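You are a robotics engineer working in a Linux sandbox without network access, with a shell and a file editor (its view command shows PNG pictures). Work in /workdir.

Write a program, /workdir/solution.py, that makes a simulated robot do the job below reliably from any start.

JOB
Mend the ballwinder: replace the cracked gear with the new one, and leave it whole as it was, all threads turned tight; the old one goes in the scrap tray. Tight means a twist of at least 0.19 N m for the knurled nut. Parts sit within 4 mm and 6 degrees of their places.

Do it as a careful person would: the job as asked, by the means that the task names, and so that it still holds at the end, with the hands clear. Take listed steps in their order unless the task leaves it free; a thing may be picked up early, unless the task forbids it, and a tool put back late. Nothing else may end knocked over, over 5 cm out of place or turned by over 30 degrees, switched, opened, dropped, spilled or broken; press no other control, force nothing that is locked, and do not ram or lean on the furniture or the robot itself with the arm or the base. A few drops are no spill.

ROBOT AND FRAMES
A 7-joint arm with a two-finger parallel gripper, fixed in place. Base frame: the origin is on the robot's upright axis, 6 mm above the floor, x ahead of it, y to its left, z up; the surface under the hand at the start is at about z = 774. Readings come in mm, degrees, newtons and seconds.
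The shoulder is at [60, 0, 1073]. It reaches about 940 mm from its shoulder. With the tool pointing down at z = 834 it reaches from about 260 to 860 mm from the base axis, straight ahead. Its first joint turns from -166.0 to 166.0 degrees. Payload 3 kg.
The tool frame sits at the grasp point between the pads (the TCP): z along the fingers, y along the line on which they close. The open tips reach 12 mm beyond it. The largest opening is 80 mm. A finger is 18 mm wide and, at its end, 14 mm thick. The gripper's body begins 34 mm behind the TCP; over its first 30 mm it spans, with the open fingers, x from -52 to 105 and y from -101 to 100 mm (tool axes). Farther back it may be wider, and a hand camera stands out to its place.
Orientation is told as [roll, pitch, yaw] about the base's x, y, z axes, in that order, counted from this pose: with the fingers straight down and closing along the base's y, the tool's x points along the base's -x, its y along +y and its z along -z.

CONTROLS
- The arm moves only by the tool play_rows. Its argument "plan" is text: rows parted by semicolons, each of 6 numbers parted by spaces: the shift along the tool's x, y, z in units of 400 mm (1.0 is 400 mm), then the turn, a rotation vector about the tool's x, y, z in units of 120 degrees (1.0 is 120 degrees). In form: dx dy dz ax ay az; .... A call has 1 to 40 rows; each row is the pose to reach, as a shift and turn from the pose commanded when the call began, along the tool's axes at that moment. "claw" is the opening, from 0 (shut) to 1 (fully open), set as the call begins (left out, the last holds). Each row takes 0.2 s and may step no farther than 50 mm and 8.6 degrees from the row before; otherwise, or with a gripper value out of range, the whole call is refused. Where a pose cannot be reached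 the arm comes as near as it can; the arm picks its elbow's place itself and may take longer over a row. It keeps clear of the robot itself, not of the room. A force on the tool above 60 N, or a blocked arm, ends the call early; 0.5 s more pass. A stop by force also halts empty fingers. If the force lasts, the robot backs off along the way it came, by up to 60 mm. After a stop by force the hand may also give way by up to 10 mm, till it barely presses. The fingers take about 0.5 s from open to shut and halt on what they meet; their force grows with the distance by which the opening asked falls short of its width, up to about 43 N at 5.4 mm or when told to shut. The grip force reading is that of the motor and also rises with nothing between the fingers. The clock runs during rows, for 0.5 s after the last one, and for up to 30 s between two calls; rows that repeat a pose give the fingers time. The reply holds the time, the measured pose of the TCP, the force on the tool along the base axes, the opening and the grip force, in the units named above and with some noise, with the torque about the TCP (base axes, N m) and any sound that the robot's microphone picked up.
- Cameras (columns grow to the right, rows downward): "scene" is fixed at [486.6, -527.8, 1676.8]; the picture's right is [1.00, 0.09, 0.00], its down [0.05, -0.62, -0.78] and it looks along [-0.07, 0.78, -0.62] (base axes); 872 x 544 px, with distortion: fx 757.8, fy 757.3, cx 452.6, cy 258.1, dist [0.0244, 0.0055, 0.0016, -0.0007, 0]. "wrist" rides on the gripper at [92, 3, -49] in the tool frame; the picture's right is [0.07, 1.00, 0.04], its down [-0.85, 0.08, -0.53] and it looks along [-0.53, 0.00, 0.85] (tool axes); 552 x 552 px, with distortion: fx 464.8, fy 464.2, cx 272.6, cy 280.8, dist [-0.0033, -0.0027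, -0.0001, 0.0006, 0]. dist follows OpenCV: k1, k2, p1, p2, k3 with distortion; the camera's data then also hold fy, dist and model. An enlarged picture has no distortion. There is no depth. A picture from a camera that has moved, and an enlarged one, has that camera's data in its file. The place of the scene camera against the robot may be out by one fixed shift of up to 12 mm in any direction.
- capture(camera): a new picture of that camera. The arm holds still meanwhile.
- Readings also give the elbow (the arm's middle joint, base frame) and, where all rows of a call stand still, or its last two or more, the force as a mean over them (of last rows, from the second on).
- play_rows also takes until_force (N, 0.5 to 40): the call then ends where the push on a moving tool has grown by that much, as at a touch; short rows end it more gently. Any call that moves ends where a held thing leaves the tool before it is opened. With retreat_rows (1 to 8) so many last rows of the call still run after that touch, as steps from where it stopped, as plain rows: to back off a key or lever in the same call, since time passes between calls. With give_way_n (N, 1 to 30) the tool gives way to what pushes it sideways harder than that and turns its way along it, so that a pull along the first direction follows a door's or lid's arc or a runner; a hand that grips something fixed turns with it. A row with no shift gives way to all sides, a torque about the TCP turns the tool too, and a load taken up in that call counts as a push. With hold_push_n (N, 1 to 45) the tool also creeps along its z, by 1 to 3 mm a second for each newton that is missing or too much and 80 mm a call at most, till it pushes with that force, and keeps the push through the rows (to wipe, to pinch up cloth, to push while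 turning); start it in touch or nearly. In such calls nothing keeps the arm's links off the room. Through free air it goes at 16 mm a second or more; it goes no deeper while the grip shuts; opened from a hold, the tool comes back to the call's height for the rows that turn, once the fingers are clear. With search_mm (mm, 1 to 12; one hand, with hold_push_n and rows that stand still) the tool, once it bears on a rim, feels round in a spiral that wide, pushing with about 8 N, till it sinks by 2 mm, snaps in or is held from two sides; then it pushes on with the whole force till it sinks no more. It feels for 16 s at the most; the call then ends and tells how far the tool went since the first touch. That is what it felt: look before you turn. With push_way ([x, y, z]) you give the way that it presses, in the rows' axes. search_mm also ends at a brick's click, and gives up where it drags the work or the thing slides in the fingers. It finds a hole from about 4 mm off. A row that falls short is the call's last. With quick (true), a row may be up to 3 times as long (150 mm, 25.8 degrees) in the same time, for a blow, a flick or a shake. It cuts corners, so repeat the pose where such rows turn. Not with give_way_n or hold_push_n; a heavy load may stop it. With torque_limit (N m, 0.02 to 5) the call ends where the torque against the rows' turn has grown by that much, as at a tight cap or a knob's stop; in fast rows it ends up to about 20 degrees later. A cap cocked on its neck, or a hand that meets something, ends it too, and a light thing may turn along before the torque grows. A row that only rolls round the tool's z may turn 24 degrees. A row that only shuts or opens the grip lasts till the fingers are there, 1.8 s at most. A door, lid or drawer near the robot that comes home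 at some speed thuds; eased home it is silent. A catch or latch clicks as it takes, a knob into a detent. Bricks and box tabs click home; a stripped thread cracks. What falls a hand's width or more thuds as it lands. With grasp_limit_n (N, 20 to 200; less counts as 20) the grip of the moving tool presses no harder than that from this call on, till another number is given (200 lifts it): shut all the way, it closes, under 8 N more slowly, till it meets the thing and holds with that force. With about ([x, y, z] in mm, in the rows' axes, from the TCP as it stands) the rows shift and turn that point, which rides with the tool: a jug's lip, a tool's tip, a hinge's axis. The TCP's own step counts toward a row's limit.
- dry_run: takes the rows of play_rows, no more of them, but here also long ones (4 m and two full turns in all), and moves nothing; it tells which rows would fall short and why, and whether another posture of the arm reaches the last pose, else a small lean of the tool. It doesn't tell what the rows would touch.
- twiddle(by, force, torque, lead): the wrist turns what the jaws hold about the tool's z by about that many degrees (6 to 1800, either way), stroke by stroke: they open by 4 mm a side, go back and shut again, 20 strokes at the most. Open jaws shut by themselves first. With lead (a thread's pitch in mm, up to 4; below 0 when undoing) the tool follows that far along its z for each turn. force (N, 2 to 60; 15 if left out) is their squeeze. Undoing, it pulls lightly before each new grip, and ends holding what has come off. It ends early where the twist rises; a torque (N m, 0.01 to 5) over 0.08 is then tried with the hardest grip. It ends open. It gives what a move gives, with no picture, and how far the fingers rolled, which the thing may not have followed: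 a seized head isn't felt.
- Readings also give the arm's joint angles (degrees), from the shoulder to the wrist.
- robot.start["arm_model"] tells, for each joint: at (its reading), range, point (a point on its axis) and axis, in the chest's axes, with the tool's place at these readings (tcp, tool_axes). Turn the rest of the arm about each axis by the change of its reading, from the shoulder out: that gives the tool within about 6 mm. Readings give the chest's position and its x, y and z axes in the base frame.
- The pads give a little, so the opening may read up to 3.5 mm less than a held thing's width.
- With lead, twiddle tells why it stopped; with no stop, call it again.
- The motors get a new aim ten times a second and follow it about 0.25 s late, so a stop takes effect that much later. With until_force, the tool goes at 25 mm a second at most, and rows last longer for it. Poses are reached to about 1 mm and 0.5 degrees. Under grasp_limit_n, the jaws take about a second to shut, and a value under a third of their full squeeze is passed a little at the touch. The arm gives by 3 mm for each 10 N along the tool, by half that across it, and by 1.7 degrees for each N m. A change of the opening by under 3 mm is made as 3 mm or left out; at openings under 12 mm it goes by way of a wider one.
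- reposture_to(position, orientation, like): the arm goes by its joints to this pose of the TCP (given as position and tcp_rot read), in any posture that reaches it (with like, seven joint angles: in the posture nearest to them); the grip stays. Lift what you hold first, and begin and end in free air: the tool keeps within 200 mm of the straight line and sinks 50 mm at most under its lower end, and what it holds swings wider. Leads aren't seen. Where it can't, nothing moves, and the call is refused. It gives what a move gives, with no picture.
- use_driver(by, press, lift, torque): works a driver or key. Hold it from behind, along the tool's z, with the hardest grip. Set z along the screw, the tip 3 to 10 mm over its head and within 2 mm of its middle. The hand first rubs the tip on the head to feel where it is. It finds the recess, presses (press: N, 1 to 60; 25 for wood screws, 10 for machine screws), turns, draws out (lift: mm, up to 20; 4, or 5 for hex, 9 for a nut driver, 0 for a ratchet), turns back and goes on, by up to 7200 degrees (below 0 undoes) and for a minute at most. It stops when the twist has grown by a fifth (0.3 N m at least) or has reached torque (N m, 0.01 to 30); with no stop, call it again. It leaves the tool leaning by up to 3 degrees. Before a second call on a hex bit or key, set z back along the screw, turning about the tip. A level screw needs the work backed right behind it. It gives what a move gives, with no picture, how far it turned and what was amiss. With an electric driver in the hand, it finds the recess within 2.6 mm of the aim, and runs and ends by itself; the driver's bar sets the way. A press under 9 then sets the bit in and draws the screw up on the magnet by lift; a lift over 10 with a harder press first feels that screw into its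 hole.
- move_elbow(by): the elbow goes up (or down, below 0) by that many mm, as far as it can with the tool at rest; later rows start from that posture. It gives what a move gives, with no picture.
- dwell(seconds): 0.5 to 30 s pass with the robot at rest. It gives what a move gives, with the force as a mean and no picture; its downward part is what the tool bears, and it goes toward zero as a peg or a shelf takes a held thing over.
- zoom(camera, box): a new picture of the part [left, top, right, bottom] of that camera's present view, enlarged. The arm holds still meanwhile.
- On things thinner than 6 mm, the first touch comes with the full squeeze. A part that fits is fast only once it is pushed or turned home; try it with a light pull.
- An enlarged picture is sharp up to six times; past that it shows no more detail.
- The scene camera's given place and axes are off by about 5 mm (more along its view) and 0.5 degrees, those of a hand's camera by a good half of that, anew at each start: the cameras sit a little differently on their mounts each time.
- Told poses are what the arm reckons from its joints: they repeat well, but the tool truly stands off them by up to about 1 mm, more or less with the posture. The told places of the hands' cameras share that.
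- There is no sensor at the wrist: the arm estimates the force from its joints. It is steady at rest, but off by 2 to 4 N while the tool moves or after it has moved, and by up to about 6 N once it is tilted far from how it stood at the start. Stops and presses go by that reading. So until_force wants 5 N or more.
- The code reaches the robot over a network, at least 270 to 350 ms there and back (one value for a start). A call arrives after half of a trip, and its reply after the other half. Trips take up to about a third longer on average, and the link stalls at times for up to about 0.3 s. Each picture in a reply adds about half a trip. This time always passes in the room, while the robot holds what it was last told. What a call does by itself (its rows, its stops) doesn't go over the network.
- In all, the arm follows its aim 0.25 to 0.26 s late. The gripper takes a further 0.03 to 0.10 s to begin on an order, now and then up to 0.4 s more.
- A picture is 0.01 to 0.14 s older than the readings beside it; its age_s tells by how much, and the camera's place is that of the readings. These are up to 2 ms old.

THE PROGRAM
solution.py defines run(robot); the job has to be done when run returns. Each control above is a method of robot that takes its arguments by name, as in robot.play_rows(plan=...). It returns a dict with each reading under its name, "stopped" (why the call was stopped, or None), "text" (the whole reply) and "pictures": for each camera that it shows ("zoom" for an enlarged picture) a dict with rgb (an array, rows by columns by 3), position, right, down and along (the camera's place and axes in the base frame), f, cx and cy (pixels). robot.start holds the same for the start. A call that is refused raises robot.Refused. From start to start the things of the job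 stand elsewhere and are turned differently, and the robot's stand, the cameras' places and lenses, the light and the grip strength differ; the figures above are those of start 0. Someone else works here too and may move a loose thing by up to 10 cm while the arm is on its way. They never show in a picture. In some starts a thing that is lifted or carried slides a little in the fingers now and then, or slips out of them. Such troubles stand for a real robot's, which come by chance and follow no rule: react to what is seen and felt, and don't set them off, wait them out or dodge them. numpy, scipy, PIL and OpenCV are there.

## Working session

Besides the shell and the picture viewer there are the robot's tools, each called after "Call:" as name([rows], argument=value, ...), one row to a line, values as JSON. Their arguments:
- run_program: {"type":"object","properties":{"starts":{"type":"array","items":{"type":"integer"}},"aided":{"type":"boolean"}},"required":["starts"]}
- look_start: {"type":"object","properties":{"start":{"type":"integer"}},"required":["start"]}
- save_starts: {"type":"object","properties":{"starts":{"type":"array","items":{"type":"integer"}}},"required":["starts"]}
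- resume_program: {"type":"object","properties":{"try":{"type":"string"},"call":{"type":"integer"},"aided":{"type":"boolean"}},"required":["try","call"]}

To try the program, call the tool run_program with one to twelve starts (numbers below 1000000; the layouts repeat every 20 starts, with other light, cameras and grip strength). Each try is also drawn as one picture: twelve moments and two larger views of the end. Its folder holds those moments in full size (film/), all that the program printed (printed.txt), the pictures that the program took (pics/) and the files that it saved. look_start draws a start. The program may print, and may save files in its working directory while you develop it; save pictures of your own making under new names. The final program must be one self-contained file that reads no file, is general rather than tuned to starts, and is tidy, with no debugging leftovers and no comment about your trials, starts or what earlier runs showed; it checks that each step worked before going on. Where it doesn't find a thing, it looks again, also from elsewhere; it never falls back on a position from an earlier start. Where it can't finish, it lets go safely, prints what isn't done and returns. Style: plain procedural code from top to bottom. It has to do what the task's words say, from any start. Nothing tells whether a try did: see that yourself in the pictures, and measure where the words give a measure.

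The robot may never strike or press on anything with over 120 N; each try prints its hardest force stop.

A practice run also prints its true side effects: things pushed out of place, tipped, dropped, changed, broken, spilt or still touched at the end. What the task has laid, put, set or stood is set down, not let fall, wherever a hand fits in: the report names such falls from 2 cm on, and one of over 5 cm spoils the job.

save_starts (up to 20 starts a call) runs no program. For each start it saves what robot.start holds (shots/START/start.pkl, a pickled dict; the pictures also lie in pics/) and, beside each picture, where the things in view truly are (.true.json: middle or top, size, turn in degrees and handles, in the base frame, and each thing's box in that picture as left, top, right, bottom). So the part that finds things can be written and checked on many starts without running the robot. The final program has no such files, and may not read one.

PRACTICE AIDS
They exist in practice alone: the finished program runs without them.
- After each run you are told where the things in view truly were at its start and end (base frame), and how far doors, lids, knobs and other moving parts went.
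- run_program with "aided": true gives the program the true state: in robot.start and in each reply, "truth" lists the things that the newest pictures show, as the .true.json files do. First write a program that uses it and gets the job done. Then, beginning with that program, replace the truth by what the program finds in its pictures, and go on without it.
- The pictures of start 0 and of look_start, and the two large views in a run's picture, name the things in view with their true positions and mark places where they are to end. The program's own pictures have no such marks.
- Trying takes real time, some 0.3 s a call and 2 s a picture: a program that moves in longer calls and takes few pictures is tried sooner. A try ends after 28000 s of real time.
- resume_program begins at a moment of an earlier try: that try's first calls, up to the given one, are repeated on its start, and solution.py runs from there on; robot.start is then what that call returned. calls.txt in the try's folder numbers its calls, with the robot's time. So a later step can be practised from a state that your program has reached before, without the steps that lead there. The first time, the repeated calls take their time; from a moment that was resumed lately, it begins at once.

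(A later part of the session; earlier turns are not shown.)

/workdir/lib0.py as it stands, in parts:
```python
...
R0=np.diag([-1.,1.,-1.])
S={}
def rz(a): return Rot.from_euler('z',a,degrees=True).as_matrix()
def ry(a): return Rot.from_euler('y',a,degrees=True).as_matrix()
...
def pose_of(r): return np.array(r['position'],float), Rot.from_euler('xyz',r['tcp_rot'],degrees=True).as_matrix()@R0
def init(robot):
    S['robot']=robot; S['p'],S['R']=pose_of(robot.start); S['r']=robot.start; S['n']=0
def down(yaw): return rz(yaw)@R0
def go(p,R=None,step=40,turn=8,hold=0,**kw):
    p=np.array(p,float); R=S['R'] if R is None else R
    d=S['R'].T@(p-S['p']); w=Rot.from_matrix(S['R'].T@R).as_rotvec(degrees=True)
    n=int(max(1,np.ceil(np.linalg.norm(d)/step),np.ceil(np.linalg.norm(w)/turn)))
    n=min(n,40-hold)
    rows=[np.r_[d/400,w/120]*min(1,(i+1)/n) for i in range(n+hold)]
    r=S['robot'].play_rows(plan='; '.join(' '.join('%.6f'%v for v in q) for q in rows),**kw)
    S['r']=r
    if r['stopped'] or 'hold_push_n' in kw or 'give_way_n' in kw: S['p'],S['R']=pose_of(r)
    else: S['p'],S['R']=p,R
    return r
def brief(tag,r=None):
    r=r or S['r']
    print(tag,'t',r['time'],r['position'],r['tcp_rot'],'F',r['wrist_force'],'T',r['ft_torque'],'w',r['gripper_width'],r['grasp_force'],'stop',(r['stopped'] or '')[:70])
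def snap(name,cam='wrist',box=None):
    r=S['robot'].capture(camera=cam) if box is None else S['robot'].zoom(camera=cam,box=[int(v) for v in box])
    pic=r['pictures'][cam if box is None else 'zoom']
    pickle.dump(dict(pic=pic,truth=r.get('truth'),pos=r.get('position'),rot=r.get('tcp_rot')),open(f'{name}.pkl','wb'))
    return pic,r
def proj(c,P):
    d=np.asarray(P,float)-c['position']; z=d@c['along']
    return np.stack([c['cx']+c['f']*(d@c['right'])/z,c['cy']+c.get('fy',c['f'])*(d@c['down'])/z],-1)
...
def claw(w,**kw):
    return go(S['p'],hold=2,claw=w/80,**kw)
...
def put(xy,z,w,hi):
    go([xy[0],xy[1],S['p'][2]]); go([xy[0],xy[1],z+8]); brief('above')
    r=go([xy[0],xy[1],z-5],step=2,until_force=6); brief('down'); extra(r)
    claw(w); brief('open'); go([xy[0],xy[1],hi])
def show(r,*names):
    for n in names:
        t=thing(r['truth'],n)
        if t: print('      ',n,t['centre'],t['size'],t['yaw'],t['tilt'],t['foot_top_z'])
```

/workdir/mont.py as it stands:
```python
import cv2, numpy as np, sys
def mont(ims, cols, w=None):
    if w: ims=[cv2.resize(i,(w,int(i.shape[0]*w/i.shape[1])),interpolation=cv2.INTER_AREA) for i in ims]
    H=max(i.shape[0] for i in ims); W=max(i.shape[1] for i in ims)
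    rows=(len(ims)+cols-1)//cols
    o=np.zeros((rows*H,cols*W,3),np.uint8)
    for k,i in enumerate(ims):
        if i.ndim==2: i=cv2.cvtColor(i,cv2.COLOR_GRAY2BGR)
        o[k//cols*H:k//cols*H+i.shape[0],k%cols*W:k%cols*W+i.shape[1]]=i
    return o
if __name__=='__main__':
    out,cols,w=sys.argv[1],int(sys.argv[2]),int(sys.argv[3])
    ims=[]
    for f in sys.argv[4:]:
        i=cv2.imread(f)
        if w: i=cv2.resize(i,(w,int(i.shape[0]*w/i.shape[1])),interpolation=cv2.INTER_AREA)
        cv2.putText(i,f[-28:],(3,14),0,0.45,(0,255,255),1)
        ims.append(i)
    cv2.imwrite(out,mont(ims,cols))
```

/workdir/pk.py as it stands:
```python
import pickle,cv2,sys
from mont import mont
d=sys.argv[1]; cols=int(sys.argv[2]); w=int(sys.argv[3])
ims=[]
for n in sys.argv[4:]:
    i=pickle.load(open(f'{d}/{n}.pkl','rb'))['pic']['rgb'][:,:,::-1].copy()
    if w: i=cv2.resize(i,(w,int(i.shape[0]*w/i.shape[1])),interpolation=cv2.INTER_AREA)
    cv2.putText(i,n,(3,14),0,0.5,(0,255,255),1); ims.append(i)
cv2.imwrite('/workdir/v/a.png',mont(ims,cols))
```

```bash
cd /workdir; grep -v ">>" runs/004_start18/printed.txt | cut -c1-130 | head -30; sed -n 22,30p runs/004_start18/calls.txt; python3 pk.py runs/004_start18 3 400 n3 n4
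```

```text
g t 104.0 [560.7, -45.0, 885.1] [0.3, 0.4, -153.6] F [-3.1, 2.3, -0.4] T [-0.13, -0.13, -0.05] w 25.3 47.8 stop 
t t 106.1 [560.2, -44.1, 885.3] [0.9, 0.1, -107.5] F [-4.5, -1.5, -0.4] T [-0.15, -0.43, -0.09] w 24.8 44.7 stop 
pull t 107.7 [560.1, -44.1, 885.3] [0.9, 0.1, -107.5] F [-1.7, -0.7, -6.5] T [-0.14, -0.4, -0.08] w 24.7 44.5 stop 
g t 113.6 [560.4, -44.6, 885.6] [0.0, 0.8, 162.3] F [-1.5, -2.3, -0.6] T [-0.13, -0.07, -0.13] w 24.5 47.9 stop 
t t 116.2 [560.5, -44.6, 885.8] [0.2, 0.2, -107.8] F [-3.3, -3.5, -0.2] T [0.23, 0.09, 0.01] w 24.5 47.7 stop 
pull t 117.8 [560.4, -44.4, 885.5] [0.1, 0.0, -107.7] F [-2.1, -2.7, -4.9] T [0.09, 0.09, 0.0] w 24.5 48.5 stop 
g t 124.3 [560.5, -44.5, 885.3] [0.0, 0.5, 162.4] F [-1.0, -1.7, -1.2] T [0.06, 0.0, -0.05] w 24.7 48.2 stop 
t t 126.9 [560.5, -44.6, 885.5] [0.3, 0.2, -107.5] F [-1.9, -2.3, -0.6] T [0.34, -0.01, 0.08] w 24.7 48.2 stop 
pull t 128.5 [560.5, -44.5, 885.5] [0.3, 0.2, -107.7] F [-1.8, -1.7, -5.8] T [0.27, -0.02, 0.04] w 24.7 47.9 stop 
g t 134.3 [560.5, -44.2, 886.0] [0.2, 0.7, 162.4] F [-1.2, -1.7, -0.2] T [0.05, -0.11, -0.01] w 24.5 48.0 stop 
t t 136.9 [560.5, -44.3, 886.3] [0.4, 0.3, -107.5] F [-0.3, 0.3, -1.7] T [0.15, 0.0, -0.02] w 24.5 48.2 stop 
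pull t 138.5 [560.5, -44.2, 886.3] [0.5, 0.0, -107.7] F [-1.0, 0.7, -7.3] T [0.03, -0.06, -0.06] w 24.5 48.2 stop 
g t 144.3 [560.4, -44.2, 886.2] [0.3, 0.8, 162.5] F [0.2, -1.1, -0.4] T [0.08, -0.02, -0.1] w 24.5 48.0 stop 
t t 146.9 [560.4, -44.3, 886.5] [0.4, 0.1, -107.5] F [1.1, 0.5, -0.3] T [0.25, 0.02, -0.01] w 24.5 47.8 stop 
pull t 148.5 [560.4, -44.2, 886.5] [0.4, 0.0, -107.7] F [-1.2, 0.0, -5.8] T [0.16, -0.03, -0.06] w 24.5 48.2 stop 
g t 154.3 [560.2, -44.0, 886.3] [0.2, 0.5, 162.3] F [-1.5, -2.0, -0.5] T [0.06, 0.06, -0.06] w 24.7 47.8 stop 
t t 156.9 [560.2, -44.2, 886.6] [0.4, 0.2, -107.7] F [-0.1, 0.6, -0.5] T [0.11, -0.11, 0.06] w 24.5 48.0 stop 
pull t 158.5 [560.2, -44.2, 886.7] [0.5, 0.2, -107.9] F [-0.9, 0.2, -6.5] T [0.06, -0.24, 0.05] w 24.5 48.5 stop 
g t 164.5 [560.4, -43.9, 886.3] [0.0, 0.7, 162.3] F [-2.1, -2.3, -0.3] T [0.11, -0.25, -0.02] w 24.7 47.6 stop 
t t 167.1 [560.6, -43.9, 886.7] [0.3, 0.2, -107.6] F [-0.8, -0.9, 0.3] T [0.09, 0.13, -0.09] w 24.7 47.7 stop 
pull t 168.8 [560.6, -43.9, 886.7] [0.3, 0.2, -107.8] F [-0.4, 0.0, -6.5] T [-0.03, 0.1, -0.07] w 24.7 48.1 stop 
g t 174.8 [560.6, -43.8, 886.8] [0.1, 0.7, 162.3] F [-1.0, -0.9, -0.7] T [0.18, -0.36, -0.13] w 24.7 47.8 stop 
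t t 177.4 [560.5, -43.8, 887.1] [0.4, 0.2, -107.5] F [-0.5, 0.2, -0.4] T [0.19, -0.09, -0.12] w 24.5 48.0 stop 
pull t 178.9 [560.5, -43.7, 887.1] [0.5, 0.1, -107.7] F [-0.8, 0.8, -6.1] T [0.07, -0.13, -0.14] w 24.5 47.6 stop 
g t 185.1 [560.7, -43.9, 886.8] [0.0, 0.7, 162.6] F [-1.0, 1.0, 0.3] T [0.04, -0.17, -0.03] w 24.7 47.6 stop 
t t 187.7 [560.6, -43.6, 887.0] [0.3, 0.3, -107.5] F [-0.9, -0.7, 0.5] T [0.31, -0.06, -0.05] w 24.7 48.4 stop 
pull t 189.3 [560.6, -43.6, 887.0] [0.3, 0.3, -107.6] F [-1.5, -1.1, -6.3] T [0.26, -0.07, -0.04] w 24.7 47.7 stop 
g t 195.3 [560.6, -44.0, 887.5] [-0.3, 0.7, 162.2] F [-0.3, -0.4, -0.8] T [0.12, -0.15, -0.04] w 24.5 47.3 stop 
t t 197.9 [560.4, -43.6, 887.8] [0.2, 0.2, -107.4] F [-2.8, -1.2, 0.3] T [0.21, -0.22, -0.04] w 24.5 47.4 stop 
pull t 199.6 [560.4, -43.6, 887.9] [0.2, 0.2, -107.6] F [-0.9, 0.0, -7.0] T [0.04, -0.27, -0.05] w 24.5 47.6 stop 
22 96.3 s twiddle
23 96.6 s capture
24 100.3 s play_rows
25 102.4 s play_rows
26 104.0 s play_rows
27 106.1 s play_rows
28 107.7 s play_rows
29 108.7 s play_rows
30 110.1 s play_rows
```

View /workdir/v/a.png

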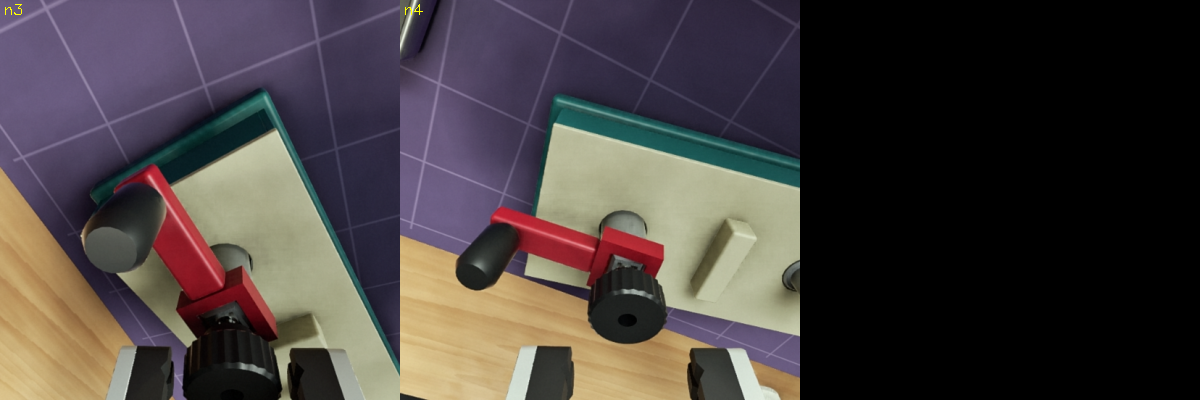

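```bash
cd /workdir; grep -E "^(t|pull)" runs/004_start18/printed.txt | awk '{print $1,$6,$13}' | paste - - | cat -n | tail -25
```

```text
     6	t 886.6] -0.5]	pull 886.7] -6.5]
     7	t 886.7] 0.3]	pull 886.7] -6.5]
     8	t 887.1] -0.4]	pull 887.1] -6.1]
     9	t 887.0] 0.5]	pull 887.0] -6.3]
    10	t 887.8] 0.3]	pull 887.9] -7.0]
    11	t 888.0] -1.7]	pull 888.1] -7.4]
    12	t 888.2] -0.7]	pull 888.3] -6.4]
    13	t 888.5] 0.0]	pull 888.6] -5.7]
    14	t 888.7] 0.7]	pull 888.7] -6.2]
    15	t 888.6] -0.4]	pull 888.5] -7.6]
    16	t 889.3] -0.8]	pull 889.4] -6.8]
    17	t 889.3] -0.5]	pull 889.3] -7.5]
    18	t 889.5] -0.6]	pull 891.1] -0.8]
    19	t 889.3] -1.2]	pull 891.0] -1.1]
    20	t 889.4] -1.7]	pull 891.4] -2.0]
    21	t 889.9] -0.2]	pull 891.4] -0.9]
    22	t 889.9] -1.5]	pull 891.7] -1.7]
    23	t 890.3] -0.7]	pull 892.0] -1.0]
    24	t 890.3] -1.3]	pull 892.0] -1.3]
    25	t 890.7] -1.2]	pull 892.7] -1.7]
    26	t 890.9] -0.7]	pull 892.8] -1.6]
    27	t 890.8] -0.6]	pull 892.8] -1.3]
    28	t 891.5] -0.6]	pull 892.7] -0.9]
    29	t 891.6] -1.1]	pull 893.4] -1.6]
    30	t 891.3] 0.3]	pull 893.3] -0.7]
```

```bash
cd /workdir; python3 - <<'E'
s=open('lib0.py').read()
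s=s.replace("""    if r['stopped'] or 'hold_push_n' in kw or 'give_way_n' in kw: S['p'],S['R']=pose_of(r)
    else: S['p'],S['R']=p,R""","""    pm,Rm=pose_of(r)
    if r['stopped'] or 'hold_push_n' in kw or 'give_way_n' in kw: S['p'],S['R']=pm,Rm
    elif Rot.from_matrix(Rm.T@R).magnitude()>0.04:
        print('FELL SHORT',r['text']); S['p'],S['R']=pm,Rm
    else: S['p'],S['R']=p,R""")
s+='''
def yaw_now(): return np.degrees(np.arctan2(-S['R'][1,0],-S['R'][0,0]))
def aim(P,yaw,dist,tilt=0):
    R=rz(yaw)@ry(tilt)@R0
    cam=np.array([90,0,-50.]); al=np.array([-0.53,0,0.85])
    return go(P-R@(cam+al*dist),R)
def zsnap(name,P,rad):
    pic,r=snap(name+'_full')
    u=proj(pic,P); k=max(46,pic['f']*rad/((P-pic['position'])@pic['along']))
    u=np.clip(u,k,552-k)
    return snap(name,'wrist',[u[0]-k,u[1]-k,u[0]+k,u[1]+k])
'''
open('lib0.py','w').write(s)
E
cat lib0.py > solution.py; cat >> solution.py <<'E'
def run(robot):
    init(robot)
    yaw=-79; z0=797; zt=772
    nu=np.array([560.3,-43.7,z0]); ex=rz(yaw)[:,0]; ey=rz(yaw)[:,1]
    go(nu+150*Z,down(120)); go(nu+150*Z,down(11))
    go(nu+(85+7)*Z,claw=0.5); claw(0); brief('nut'); go(nu+150*Z); _,r=snap('nut_in'); show(r,'knurled nut','crank')
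    put([400,150],zt+85-70,45,z0+150)
    aim(nu+60*Z-15*ex,11,150); _,r=zsnap('cr0',nu+60*Z-15*ex,45)
    go(nu+150*Z,down(yaw)); go(nu+72*Z,claw=45/80); snap('cr1'); claw(0); brief('crank'); _,r=snap('cr2'); show(r,'crank')
    for i in range(3):
        r=go(S['p']+4*Z,step=2,hold=2); brief('pull')
    go(nu+150*Z); _,r=snap('cr3'); show(r,'crank','large gear')
    put([400,50],zt+72-60,45,z0+150); _,r=snap('cr4'); show(r,'crank')
    co=nu+48.8*ex
    aim(co+50*Z,11,220); snap('co0'); zsnap('sq0',nu+60*Z,25); zsnap('sg0',nu+97.5*ex+55*Z,25)
    rib=nu+53*ex
    go(rib+150*Z,down(11)); go(rib+56*Z,claw=30/80); snap('co1'); claw(0); brief('cover'); _,r=snap('co2'); show(r,'gear cover')
    for i in range(3):
        r=go(S['p']+4*Z,step=2,hold=2); brief('pull')
    go(rib+150*Z); _,r=snap('co3'); show(r,'gear cover','large gear','cracked gear','small gear')
    put([390,-110],zt+56-38,30,z0+150); _,r=snap('co4'); show(r,'gear cover')
    go(co+150*Z,claw=1)
    for k,(a,t) in enumerate([(11,0),(11,25),(-79,10),(101,10)]):
        aim(co+30*Z,a,220,t); _,r=zsnap(f'in{k}',co+30*Z,60)
    print([t['name'] for t in r['truth']]); show(r,'cracked gear','large gear','small gear','ballwinder base')
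    go(co+150*Z,down(11))
E
```

```text
(no output)
```

Call:
resume_program(try="004_start18", call=184, aided=true)

```text
start 18: the program ran to its end; ended at 471 s after 66 calls; force stops 1, the hardest at 75 N; side effects: none; picture: runs/005_start18/film.png
truly, at the start (base frame, mm): ballwinder base middle [572.0, -105.0, 838.0], turned -79.0 degrees; large gear middle [561.0, -45.0, 839.0], turned -79.0 degrees; new gear middle [510.0, -293.0, 807.0], turned 141.0 degrees; gear cover middle [570.0, -93.0, 843.0], turned -79.0 degrees; winding spool middle [580.0, -141.0, 879.0], turned -79.0 degrees; crank middle [556.0, -23.0, 875.0], turned 101.0 degrees; knurled nut middle [561.0, -45.0, 875.0], turned -79.0 degrees; scrap top [627.0, 117.0, 800.0], turned 171.0 degrees; purple project board middle [576.0, -124.0, 784.0], turned -89.0 degrees; scrap tray middle [627.0, 117.0, 806.0], turned 171.0 degrees
truly, at the end (base frame, mm): ballwinder base middle [567.0, -85.0, 838.0], turned -79.0 degrees; large gear middle [556.0, -26.0, 839.0], turned -83.0 degrees; small gear middle [574.0, -122.0, 838.0], turned -80.0 degrees; new gear middle [510.0, -292.0, 807.0], turned 141.0 degrees; gear cover middle [565.0, -73.0, 843.0], turned -79.0 degrees; winding spool middle [389.0, -289.0, 812.0], turned -79.0 degrees; crank middle [391.0, 93.0, 790.0], turned 98.0 degrees; knurled nut middle [399.0, 151.0, 781.0], turned 78.0 degrees; scrap top [627.0, 117.0, 800.0], turned 171.0 degrees; purple project board middle [576.0, -124.0, 784.0], turned -89.0 degrees; scrap tray middle [627.0, 117.0, 806.0], turned 171.0 degrees; ballwinder leaflet middle [868.0, 17.0, 904.0], turned -89.0 degrees; starch bottle middle [909.0, -263.0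, 884.0], turned -140.0 degrees; starch bottle trigger middle [932.0, -243.0, 952.0], turned to -0.0 degrees (shut 0.0, open 20.0); iron heat dial middle [721.0, 303.0, 851.0], turned to 0.0 degrees (shut 0.0, open 270.0); thread spool middle [721.0, -469.0, 797.0], turned -75.0 degrees
truly, parts that move: iron heat dial turns from 0 (shut) to 270 (open) degrees: 0 at the start, 0 to 0 on the way, 0 at the end; starch bottle trigger turns from 0 (shut) to 20 (open) degrees: -0 at the start, -0 to -0 on the way, -0 at the end
880.5] [-0.2, 0.2, -79.2] F [-1.2, -0.1, -1.9] T [0.18, -0.19, -0.26] w 24.5 47.6 stop 
       crank [552.0, 3.0, 950.0] [71.0, 25.0, 36.0] 97.0 20 [921.0, 979.0]
       large gear [556.0, -26.0, 839.0] [72.0, 72.0, 55.0] -83.0 0 [812.0, 867.0]
above t 417.5 [398.8, 50.8, 792.2] [0.0, 0.4, -79.2] F [0.7, 0.4, 1.0] T [0.2, -0.15, -0.13] w 24.5 47.9 stop 
down t 419.5 [398.5, 50.6, 784.7] [0.1, 0.3, -79.2] F [0.3, -0.8, -0.5] T [0.16, -0.05, -0.03] w 24.5 48.3 stop stopped in row 6: the force on the tool changed by as much as was aske
   >> []
open t 421.1 [398.5, 50.6, 784.7] [0.1, 0.3, -79.2] F [0.2, -0.6, -0.3] T [0.14, -0.06, -0.06] w 45.4 0.1 stop 
       crank [391.0, 93.0, 790.0] [71.0, 25.0, 36.0] 98.0 0 [772.0, 808.0]
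cover t 434.1 [570.7, -95.6, 875.8] [-0.3, 0.4, 11.0] F [0.0, -0.2, -0.5] T [0.13, -0.18, -0.06] w 0.0 33.9 stop 
       gear cover [565.0, -73.0, 843.0] [183.0, 86.0, 16.0] -79.0 0 [835.0, 851.0]
pull t 436.1 [570.7, -95.4, 879.6] [-0.3, 0.4, 11.0] F [-0.2, 0.3, -1.3] T [-0.01, -0.24, -0.1] w 0.0 34.4 stop 
pull t 437.7 [570.7, -95.4, 883.7] [-0.3, 0.4, 11.0] F [-0.8, -0.5, -0.9] T [0.17, -0.18, -0.1] w 0.0 34.4 stop 
pull t 439.3 [571.2, -94.8, 888.3] [-0.3, 0.4, 11.0] F [-1.1, -0.8, -1.0] T [0.16, -0.17, -0.18] w 0.0 34.1 stop 
       gear cover [565.0, -73.0, 843.0] [183.0, 86.0, 16.0] -79.0 0 [835.0, 851.0]
       large gear [556.0, -26.0, 839.0] [72.0, 72.0, 55.0] -83.0 0 [812.0, 867.0]
       small gear [574.0, -122.0, 838.0] [33.0, 33.0, 52.0] -80.0 0 [812.0, 864.0]
above t 444.5 [389.2, -110.8, 797.7] [-0.2, 0.8, 11.0] F [-0.8, 0.9, 0.0] T [0.04, -0.13, -0.04] w 0.0 34.4 stop 
down t 446.7 [389.3, -110.6, 784.6] [-0.2, 0.6, 11.0] F [-0.5, 1.2, 0.1] T [-0.03, 0.0, 0.01] w 0.0 33.6 stop 
   >> ['stops so far: 1, the hardest at 75 N']
open t 448.3 [389.2, -110.6, 784.6] [-0.2, 0.6, 11.0] F [-0.3, 1.0, 0.1] T [-0.01, 0.01, 0.01] w 29.9 0.0 stop 
       gear cover [565.0, -73.0, 843.0] [183.0, 86.0, 16.0] -79.0 0 [835.0, 851.0]
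['ballwinder base', 'large gear', 'small gear', 'new gear', 'gear cover', 'winding spool', 'crank', 'knurled nut', 'scrap', 'purple project board', 'scrap tray', 'ballwinder leaflet', 'starch bottle', 'starch bottle trigger', 'iron heat dial', 'spare bobbin']
       large gear [556.0, -26.0, 839.0] [72.0, 72.0, 55.0] -83.0 0 [812.0, 867.0]
       small gear [574.0, -122.0, 838.0] [33.0, 33.0, 52.0] -80.0 0 [812.0, 864.0]
       ballwinder base [567.0, -85.0, 838.0] [219.0, 93.0, 82.0] -79.0 0 [797.0, 879.0]
```

```bash
cd /workdir; head -14 runs/005_start18/printed.txt | cut -c1-150;  python3 pk.py runs/005_start18 4 380 nut_in cr0 cr1 cr2 cr3 cr4 sq0 sg0
```

```text
nut t 384.5 [560.6, -43.9, 889.3] [-0.2, 0.0, 11.3] F [-0.3, -0.1, -0.3] T [0.02, -0.17, -0.07] w 24.7 47.8 stop 
       knurled nut [559.0, -43.0, 938.0] [27.0, 27.0, 18.0] 78.0 7 [927.0, 949.0]
       crank [551.0, 2.0, 871.0] [71.0, 25.0, 36.0] 101.0 20 [842.0, 900.0]
above t 390.8 [400.6, 149.2, 794.7] [-0.3, -0.1, 11.3] F [-2.2, -0.2, -0.6] T [0.09, -0.34, -0.05] w 25.0 48.0 stop 
down t 392.4 [401.1, 148.8, 790.4] [-0.3, -0.1, 11.2] F [-1.4, 0.0, -0.7] T [0.15, -0.33, 0.02] w 24.8 48.3 stop stopped in row 4: the force on the to
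   >> []
open t 393.8 [401.1, 148.8, 790.4] [-0.3, -0.1, 11.2] F [-1.5, -0.1, -0.6] T [0.14, -0.33, 0.02] w 44.9 0.1 stop 
crank t 405.9 [558.7, -43.8, 868.3] [-0.2, 0.2, -79.2] F [-1.2, 0.5, -0.7] T [-0.04, -0.37, -0.13] w 24.5 48.0 stop 
       crank [552.0, 2.0, 872.0] [71.0, 25.0, 36.0] 97.0 20 [842.0, 901.0]
pull t 407.9 [558.8, -43.4, 872.2] [-0.2, 0.2, -79.2] F [-0.8, 0.6, -1.7] T [0.04, -0.25, -0.23] w 24.5 47.9 stop 
pull t 409.5 [558.9, -43.4, 876.1] [-0.2, 0.2, -79.2] F [-1.6, 0.5, -1.9] T [0.03, -0.27, -0.17] w 24.5 48.5 stop 
pull t 411.1 [558.8, -43.0, 880.5] [-0.2, 0.2, -79.2] F [-1.2, -0.1, -1.9] T [0.18, -0.19, -0.26] w 24.5 47.6 stop 
       crank [552.0, 3.0, 950.0] [71.0, 25.0, 36.0] 97.0 20 [921.0, 979.0]
       large gear [556.0, -26.0, 839.0] [72.0, 72.0, 55.0] -83.0 0 [812.0, 867.0]
```

View /workdir/v/a.png

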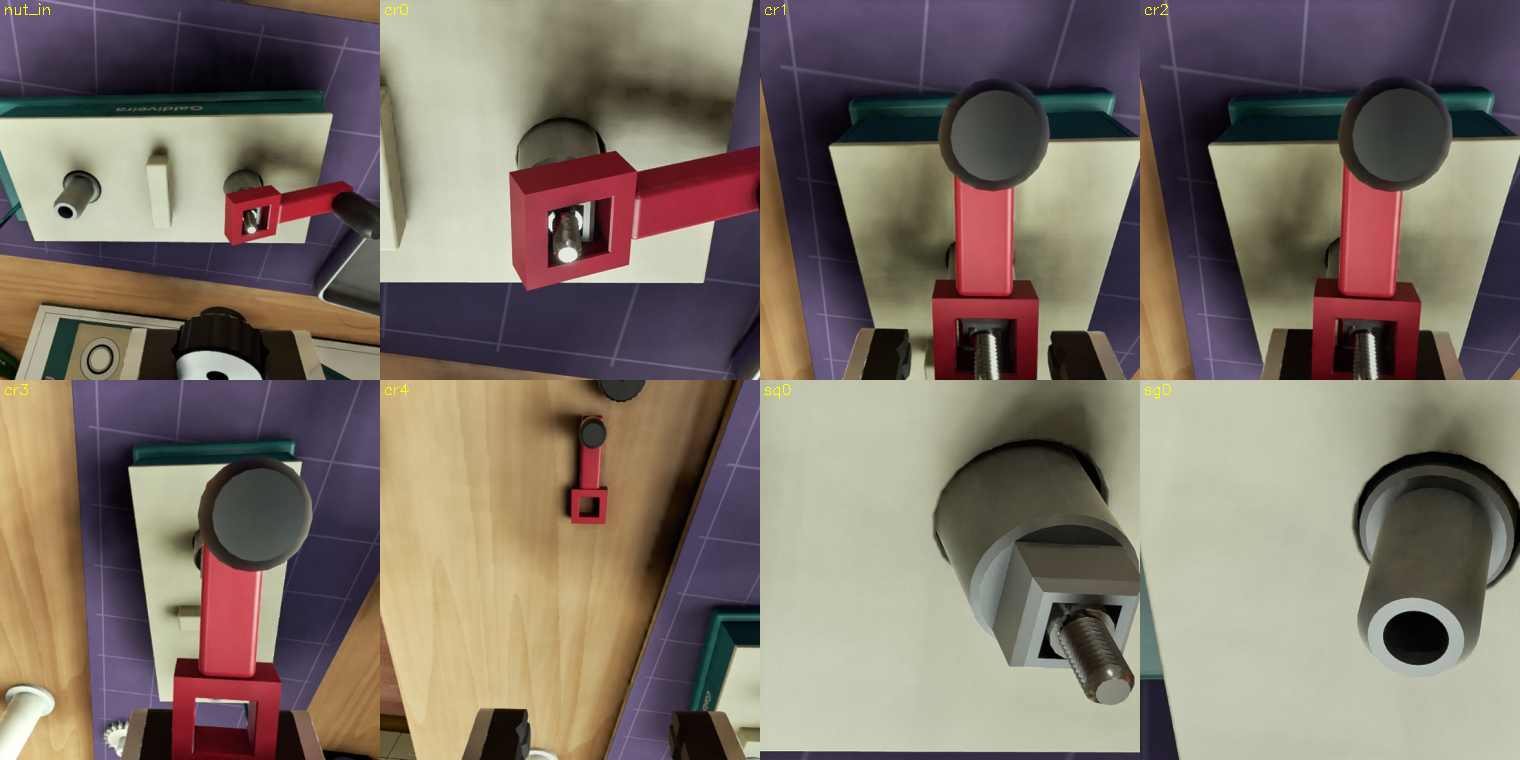

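```bash
cd /workdir; tail -2 runs/005_start18/calls.txt; cat lib0.py > solution.py; cat >> solution.py <<'E'
def run(robot):
    init(robot)
    yaw=-79; z0=797; zt=772
    nu=np.array([555.7,-25.7,z0]); ex=rz(yaw)[:,0]; ey=rz(yaw)[:,1]
    co=nu+48.8*ex
    rib=nu+49*ex
    go(rib+150*Z,down(11),claw=30/80); go(rib+80*Z); go(rib+56*Z,until_force=8); snap('co1'); claw(0); brief('cover'); _,r=snap('co2'); show(r,'gear cover')
    for i in range(3):
        r=go(S['p']+4*Z,step=2,hold=2); brief('pull')
    go(rib+120*Z,until_force=6); brief('up');go(rib+150*Z); _,r=snap('co3'); show(r,'gear cover','large gear','cracked gear','small gear')
    put([390,-110],zt+56-38,30,z0+150); _,r=snap('co4'); show(r,'gear cover')
    go(co+150*Z,claw=1)
    for k,(a,t) in enumerate([(11,0),(11,25),(-79,10),(91,10)]):
        aim(co+30*Z,a,220,t); _,r=zsnap(f'in{k}',co+30*Z,60)
    print([t['name'] for t in r['truth']]); show(r,'cracked gear','large gear','small gear','ballwinder base')
    go(co+150*Z,down(11))
E
```

```text
249 467.1 s zoom
250 470.4 s play_rows
```

Call:
resume_program(try="005_start18", call=250, aided=true)

```text
start 18: the program ran to its end; ended at 516 s after 32 calls; force stops 1, the hardest at 75 N; side effects: none; picture: runs/006_start18/film.png
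truly, at the start (base frame, mm): ballwinder base middle [572.0, -105.0, 838.0], turned -79.0 degrees; large gear middle [561.0, -45.0, 839.0], turned -79.0 degrees; new gear middle [510.0, -293.0, 807.0], turned 141.0 degrees; gear cover middle [570.0, -93.0, 843.0], turned -79.0 degrees; winding spool middle [580.0, -141.0, 879.0], turned -79.0 degrees; crank middle [556.0, -23.0, 875.0], turned 101.0 degrees; knurled nut middle [561.0, -45.0, 875.0], turned -79.0 degrees; scrap top [627.0, 117.0, 800.0], turned 171.0 degrees; purple project board middle [576.0, -124.0, 784.0], turned -89.0 degrees; scrap tray middle [627.0, 117.0, 806.0], turned 171.0 degrees
truly, at the end (base frame, mm): ballwinder base middle [567.0, -85.0, 838.0], turned -79.0 degrees; large gear middle [556.0, -26.0, 839.0], turned -83.0 degrees; small gear middle [574.0, -122.0, 838.0], turned -80.0 degrees; new gear middle [510.0, -292.0, 807.0], turned 141.0 degrees; gear cover middle [390.0, -110.0, 780.0], turned -79.0 degrees; winding spool middle [389.0, -289.0, 812.0], turned -79.0 degrees; crank middle [391.0, 93.0, 790.0], turned 98.0 degrees; knurled nut middle [399.0, 151.0, 781.0], turned 78.0 degrees; cracked gear middle [567.0, -83.0, 823.0], turned -76.0 degrees; scrap top [627.0, 117.0, 800.0], turned 171.0 degrees; purple project board middle [576.0, -124.0, 784.0], turned -89.0 degrees; scrap tray middle [627.0, 117.0, 806.0], turned 171.0 degrees; ballwinder leaflet middle [868.0, 17.0, 904.0], turned -89.0 degrees; starch bottle middle [909.0, -263.0, 884.0], turned -140.0 degrees; starch bottle trigger middle [932.0, -243.0, 952.0], turned to -0.0 degrees (shut 0.0, open 20.0); iron heat dial middle [721.0, 303.0, 851.0], turned to 0.0 degrees (shut 0.0, open 270.0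)
truly, parts that move: iron heat dial turns from 0 (shut) to 270 (open) degrees: 0 at the start, 0 to 0 on the way, 0 at the end; starch bottle trigger turns from 0 (shut) to 20 (open) degrees: -0 at the start, -0 to -0 on the way, -0 at the end
cover t 477.0 [565.1, -74.2, 852.8] [0.0, 0.3, 10.9] F [-0.6, -1.0, 1.0] T [0.16, -0.24, 0.03] w 10.7 47.8 stop 
       gear cover [565.0, -74.0, 843.0] [183.0, 86.0, 16.0] -79.0 0 [835.0, 851.0]
pull t 479.2 [565.0, -74.5, 856.8] [0.0, 0.3, 10.9] F [-1.1, -0.7, -0.1] T [0.17, -0.3, 0.12] w 10.7 48.5 stop 
pull t 481.0 [565.0, -74.2, 861.3] [0.0, 0.3, 10.9] F [-0.7, -0.7, -0.4] T [0.14, -0.23, 0.05] w 10.7 47.8 stop 
pull t 482.8 [565.2, -74.0, 864.7] [0.0, 0.3, 10.9] F [-0.7, -0.7, -0.9] T [0.12, -0.21, -0.01] w 10.7 48.1 stop 
up t 485.7 [565.0, -74.4, 916.4] [0.0, 0.3, 10.9] F [-1.8, 0.1, -1.8] T [0.06, -0.15, -0.07] w 10.7 48.3 stop 
       gear cover [565.0, -74.0, 937.0] [183.0, 86.0, 16.0] -79.0 0 [930.0, 945.0]
       large gear [556.0, -26.0, 839.0] [72.0, 72.0, 55.0] -83.0 0 [812.0, 867.0]
       cracked gear [567.0, -83.0, 823.0] [52.0, 52.0, 21.0] -76.0 0 [812.0, 834.0]
       small gear [574.0, -122.0, 838.0] [33.0, 33.0, 52.0] -80.0 0 [812.0, 864.0]
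above t 490.7 [390.1, -110.8, 798.8] [-0.2, 0.2, 10.9] F [-0.4, -0.6, 0.0] T [0.16, -0.09, -0.06] w 10.7 48.2 stop 
down t 493.0 [390.4, -110.7, 789.2] [-0.2, 0.3, 11.0] F [-2.0, -1.1, 2.6] T [0.45, -0.21, 0.04] w 10.7 48.3 stop stopped in row 7: the force on the tool changed by as much as was aske
   >> ['stops so far: 1, the hardest at 75 N']
open t 494.6 [390.3, -110.7, 789.1] [-0.2, 0.2, 11.0] F [-0.9, -1.0, 0.0] T [0.16, -0.1, -0.04] w 29.8 0.0 stop 
       gear cover [390.0, -110.0, 780.0] [183.0, 86.0, 16.0] -79.0 0 [772.0, 787.0]
['ballwinder base', 'large gear', 'small gear', 'new gear', 'gear cover', 'winding spool', 'crank', 'knurled nut', 'cracked gear', 'scrap', 'purple project board', 'scrap tray', 'ballwinder leaflet', 'starch bottle', 'starch bottle trigger', 'iron heat dial']
       cracked gear [567.0, -83.0, 823.0] [52.0, 52.0, 21.0] -76.0 0 [812.0, 834.0]
       large gear [556.0, -26.0, 839.0] [72.0, 72.0, 55.0] -83.0 0 [812.0, 867.0]
       small gear [574.0, -122.0, 838.0] [33.0, 33.0, 52.0] -80.0 0 [812.0, 864.0]
       ballwinder base [567.0, -85.0, 838.0] [219.0, 93.0, 82.0] -79.0 0 [797.0, 879.0]
```

```bash
cd /workdir; python3 pk.py runs/006_start18 4 450 co2 co3 co4 in1_full in0 in1 in2 in3
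```

```text
(no output)
```

View /workdir/v/a.png

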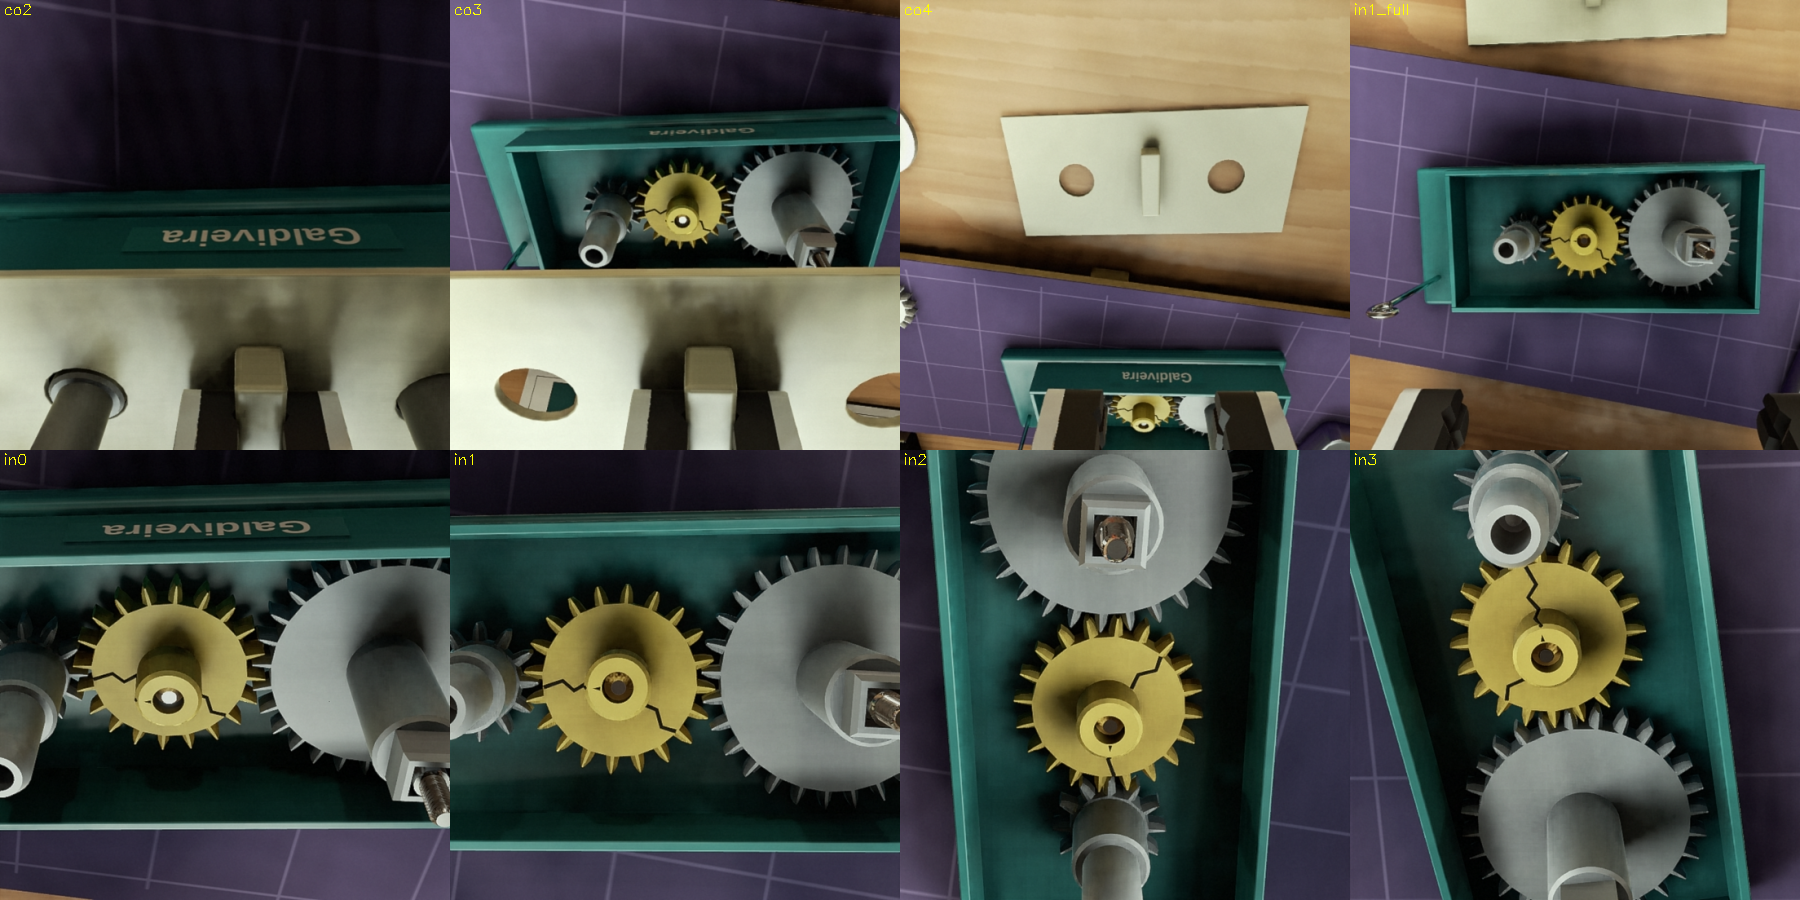

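```bash
cd /workdir; tail -1 runs/006_start18/calls.txt; cat lib0.py > solution.py; cat >> solution.py <<'E'
def run(robot):
    init(robot)
    z0=797; zt=772
    sc,_=snap('scene','scene')
    for k,a in enumerate([-46,44,0]):
        go([560,-60,980],down(a)); u=proj(sc,[560,-60,1030]); snap(f'hand{k}','scene',[u[0]-150,max(0,u[1]-100),u[0]+150,max(0,u[1]-100)+200])
    def views(name,P,lst):
        for k,(a,t,d) in enumerate(lst):
            go([S['p'][0],S['p'][1],max(S['p'][2],z0+150)])
            R=rz(a)@ry(t)@R0
            p=np.array(P)-R@(np.array([90,0,-50.])+np.array([-0.53,0,0.85])*d)
            go([p[0],p[1],max(p[2],z0+150)],R); go(p,R,until_force=None if 0 else 15) if p[2]<z0+150 else 0
            snap(f'{name}{k}')
    views('base',[567,-85,z0+35],[(11,0,260),(11,25,260),(-79,10,260),(91,10,260),(50,-15,260),(-35,-15,260),(160,15,240),(11,10,190)])
    views('cover',[390,-110,zt+5],[(11,20,230),(-79,10,230),(91,0,230),(170,0,230)])
    views('spool',[389,-289,zt+40],[(-30,10,210),(-120,-10,230),(60,-10,230),(140,0,210)])
    views('gear',[510,-292,z0+10],[(-30,10,150),(-120,-10,170),(140,20,150)])
    views('crank',[393,110,zt+10],[(11,10,170),(-79,-15,210),(101,-15,210),(170,-20,240)])
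    views('tray',[627,117,z0+10],[(11,10,200),(-79,0,220),(80,10,220)])
    go([567,-85,z0+160],down(11))
E
```

```text
282 516.0 s play_rows
```

Call:
resume_program(try="006_start18", call=282, aided=true)

```text
start 18: the program ran to its end; ended at 678 s after 103 calls; force stops 0; side effects: none; picture: runs/007_start18/film.png
truly, at the start (base frame, mm): ballwinder base middle [572.0, -105.0, 838.0], turned -79.0 degrees; large gear middle [561.0, -45.0, 839.0], turned -79.0 degrees; new gear middle [510.0, -293.0, 807.0], turned 141.0 degrees; gear cover middle [570.0, -93.0, 843.0], turned -79.0 degrees; winding spool middle [580.0, -141.0, 879.0], turned -79.0 degrees; crank middle [556.0, -23.0, 875.0], turned 101.0 degrees; knurled nut middle [561.0, -45.0, 875.0], turned -79.0 degrees; scrap top [627.0, 117.0, 800.0], turned 171.0 degrees; purple project board middle [576.0, -124.0, 784.0], turned -89.0 degrees; scrap tray middle [627.0, 117.0, 806.0], turned 171.0 degrees
truly, at the end (base frame, mm): ballwinder base middle [567.0, -85.0, 838.0], turned -79.0 degrees; large gear middle [556.0, -26.0, 839.0], turned -83.0 degrees; small gear middle [574.0, -122.0, 838.0], turned -80.0 degrees; new gear middle [510.0, -292.0, 807.0], turned 141.0 degrees; crank middle [391.0, 93.0, 790.0], turned 98.0 degrees; knurled nut middle [399.0, 151.0, 781.0], turned 78.0 degrees; cracked gear middle [567.0, -83.0, 823.0], turned -76.0 degrees; scrap top [627.0, 117.0, 800.0], turned 171.0 degrees; purple project board middle [576.0, -124.0, 784.0], turned -89.0 degrees; scrap tray middle [627.0, 117.0, 806.0], turned 171.0 degrees; ballwinder leaflet middle [868.0, 17.0, 904.0], turned -89.0 degrees; tape measure middle [771.0,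 -326.0, 805.0], turned -178.0 degrees; starch bottle middle [909.0, -263.0, 884.0], turned -140.0 degrees; starch bottle trigger middle [932.0, -243.0, 952.0], turned to -0.0 degrees (shut 0.0, open 20.0); iron heat dial middle [721.0, 303.0, 851.0], turned to 0.0 degrees (shut 0.0, open 270.0); thread spool middle [721.0, -469.0, 797.0], turned -75.0 degrees
truly, parts that move: starch bottle trigger turns from 0 (shut) to 20 (open) degrees: -0 at the start, -0 to -0 on the way, -0 at the end; iron heat dial turns from 0 (shut) to 270 (open) degrees: 0 at the start, 0 to 0 on the way, 0 at the end
]]
stops so far: 1, the hardest at 75 N
FELL SHORT time: 649.5
position: [393.4, 115.9, 948.4]
tcp_rot: [-0.6, -14.9, -156.8]
wrist_force: [-1.3, -1.1, -1.0]
ft_torque: [0.21, -0.1, 0.08]
gripper_width: 80.1
grasp_force: 0.1
joint angles: [110.5, 98.6, -104.9, 144.1, 69.7, 114.0, 118.9]
elbow: [23.9, 324.0, 1047.1]
out of reach, approached as far as the arm can: row 11 (row 11: joint 2, 7 at its end (1 is at the shoulder); short by 3.0 mm and 9.0 degrees)
joints allow a turn about the tool's z of: [0.0, -360.0]
chest position: [0.3, -0.0, 1073.2]
chest axes: [[1.0, -0.0001, 0.0], [0.0001, 1.0, 0.0], [0.0, 0.0, 1.0]]
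stops so far: 1, the hardest at 75 N
FELL SHORT time: 650.5
position: [393.5, 114.5, 948.6]
tcp_rot: [-0.7, -14.9, -156.7]
wrist_force: [-1.5, -1.1, -1.2]
ft_torque: [0.15, -0.16, 0.04]
gripper_width: 80.1
grasp_force: 0.0
joint angles: [110.4, 98.5, -104.9, 144.2, 69.6, 113.8, 118.6]
elbow: [24.8, 324.1, 1046.9]
out of reach, approached as far as the arm can: row 1 (row 1: joint 2, 7 at its end (1 is at the shoulder); short by 5.0 mm and 8.0 degrees)
joints allow a turn about the tool's z of: [0.0, -360.0]
chest position: [0.2, -0.0, 1073.2]
chest axes: [[1.0, 0.0, 0.0], [0.0, 1.0, 0.0], [0.0, 0.0, 1.0]]
stops so far: 1, the hardest at 75 N
FELL SHORT time: 653.0
position: [395.5, 112.3, 949.1]
tcp_rot: [-1.1, -15.1, -157.4]
wrist_force: [-1.7, -1.2, -0.7]
ft_torque: [0.11, -0.3, 0.02]
gripper_width: 80.1
grasp_force: 0.1
joint angles: [109.4, 98.0, -104.9, 143.8, 69.5, 114.0, 118.8]
elbow: [30.0, 323.9, 1050.0]
out of reach, approached as far as the arm can: row 1 (row 1: joint 2, 7 at its end (1 is at the shoulder); short by 15.0 mm and 6.0 degrees)
joints allow a turn about the tool's z of: [0.0, -360.0]
chest position: [0.1, -0.0, 1073.2]
chest axes: [[1.0, 0.0, 0.0], [0.0, 1.0, 0.0], [0.0, 0.0, 1.0]]
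stops so far: 1, the hardest at 75 N
FELL SHORT time: 654.0
position: [397.5, 110.9, 948.2]
tcp_rot: [-1.1, -15.1, -157.9]
wrist_force: [-1.7, -1.4, -1.3]
ft_torque: [0.1, -0.23, 0.07]
gripper_width: 80.1
grasp_force: 0.1
joint angles: [108.7, 98.7, -105.0, 143.5, 70.0, 114.7, 118.8]
elbow: [34.0, 323.9, 1046.0]
out of reach, approached as far as the arm can: row 1 (row 1: joint 2, 7 at its end (1 is at the shoulder); short by 16.0 mm and 6.0 degrees)
joints allow a turn about the tool's z of: [0.0, -360.0]
chest position: [0.2, -0.0, 1073.2]
chest axes: [[1.0, 0.0, 0.0], [0.0, 1.0, 0.0], [0.0, 0.0, 1.0]]
stops so far: 1, the hardest at 75 N
```

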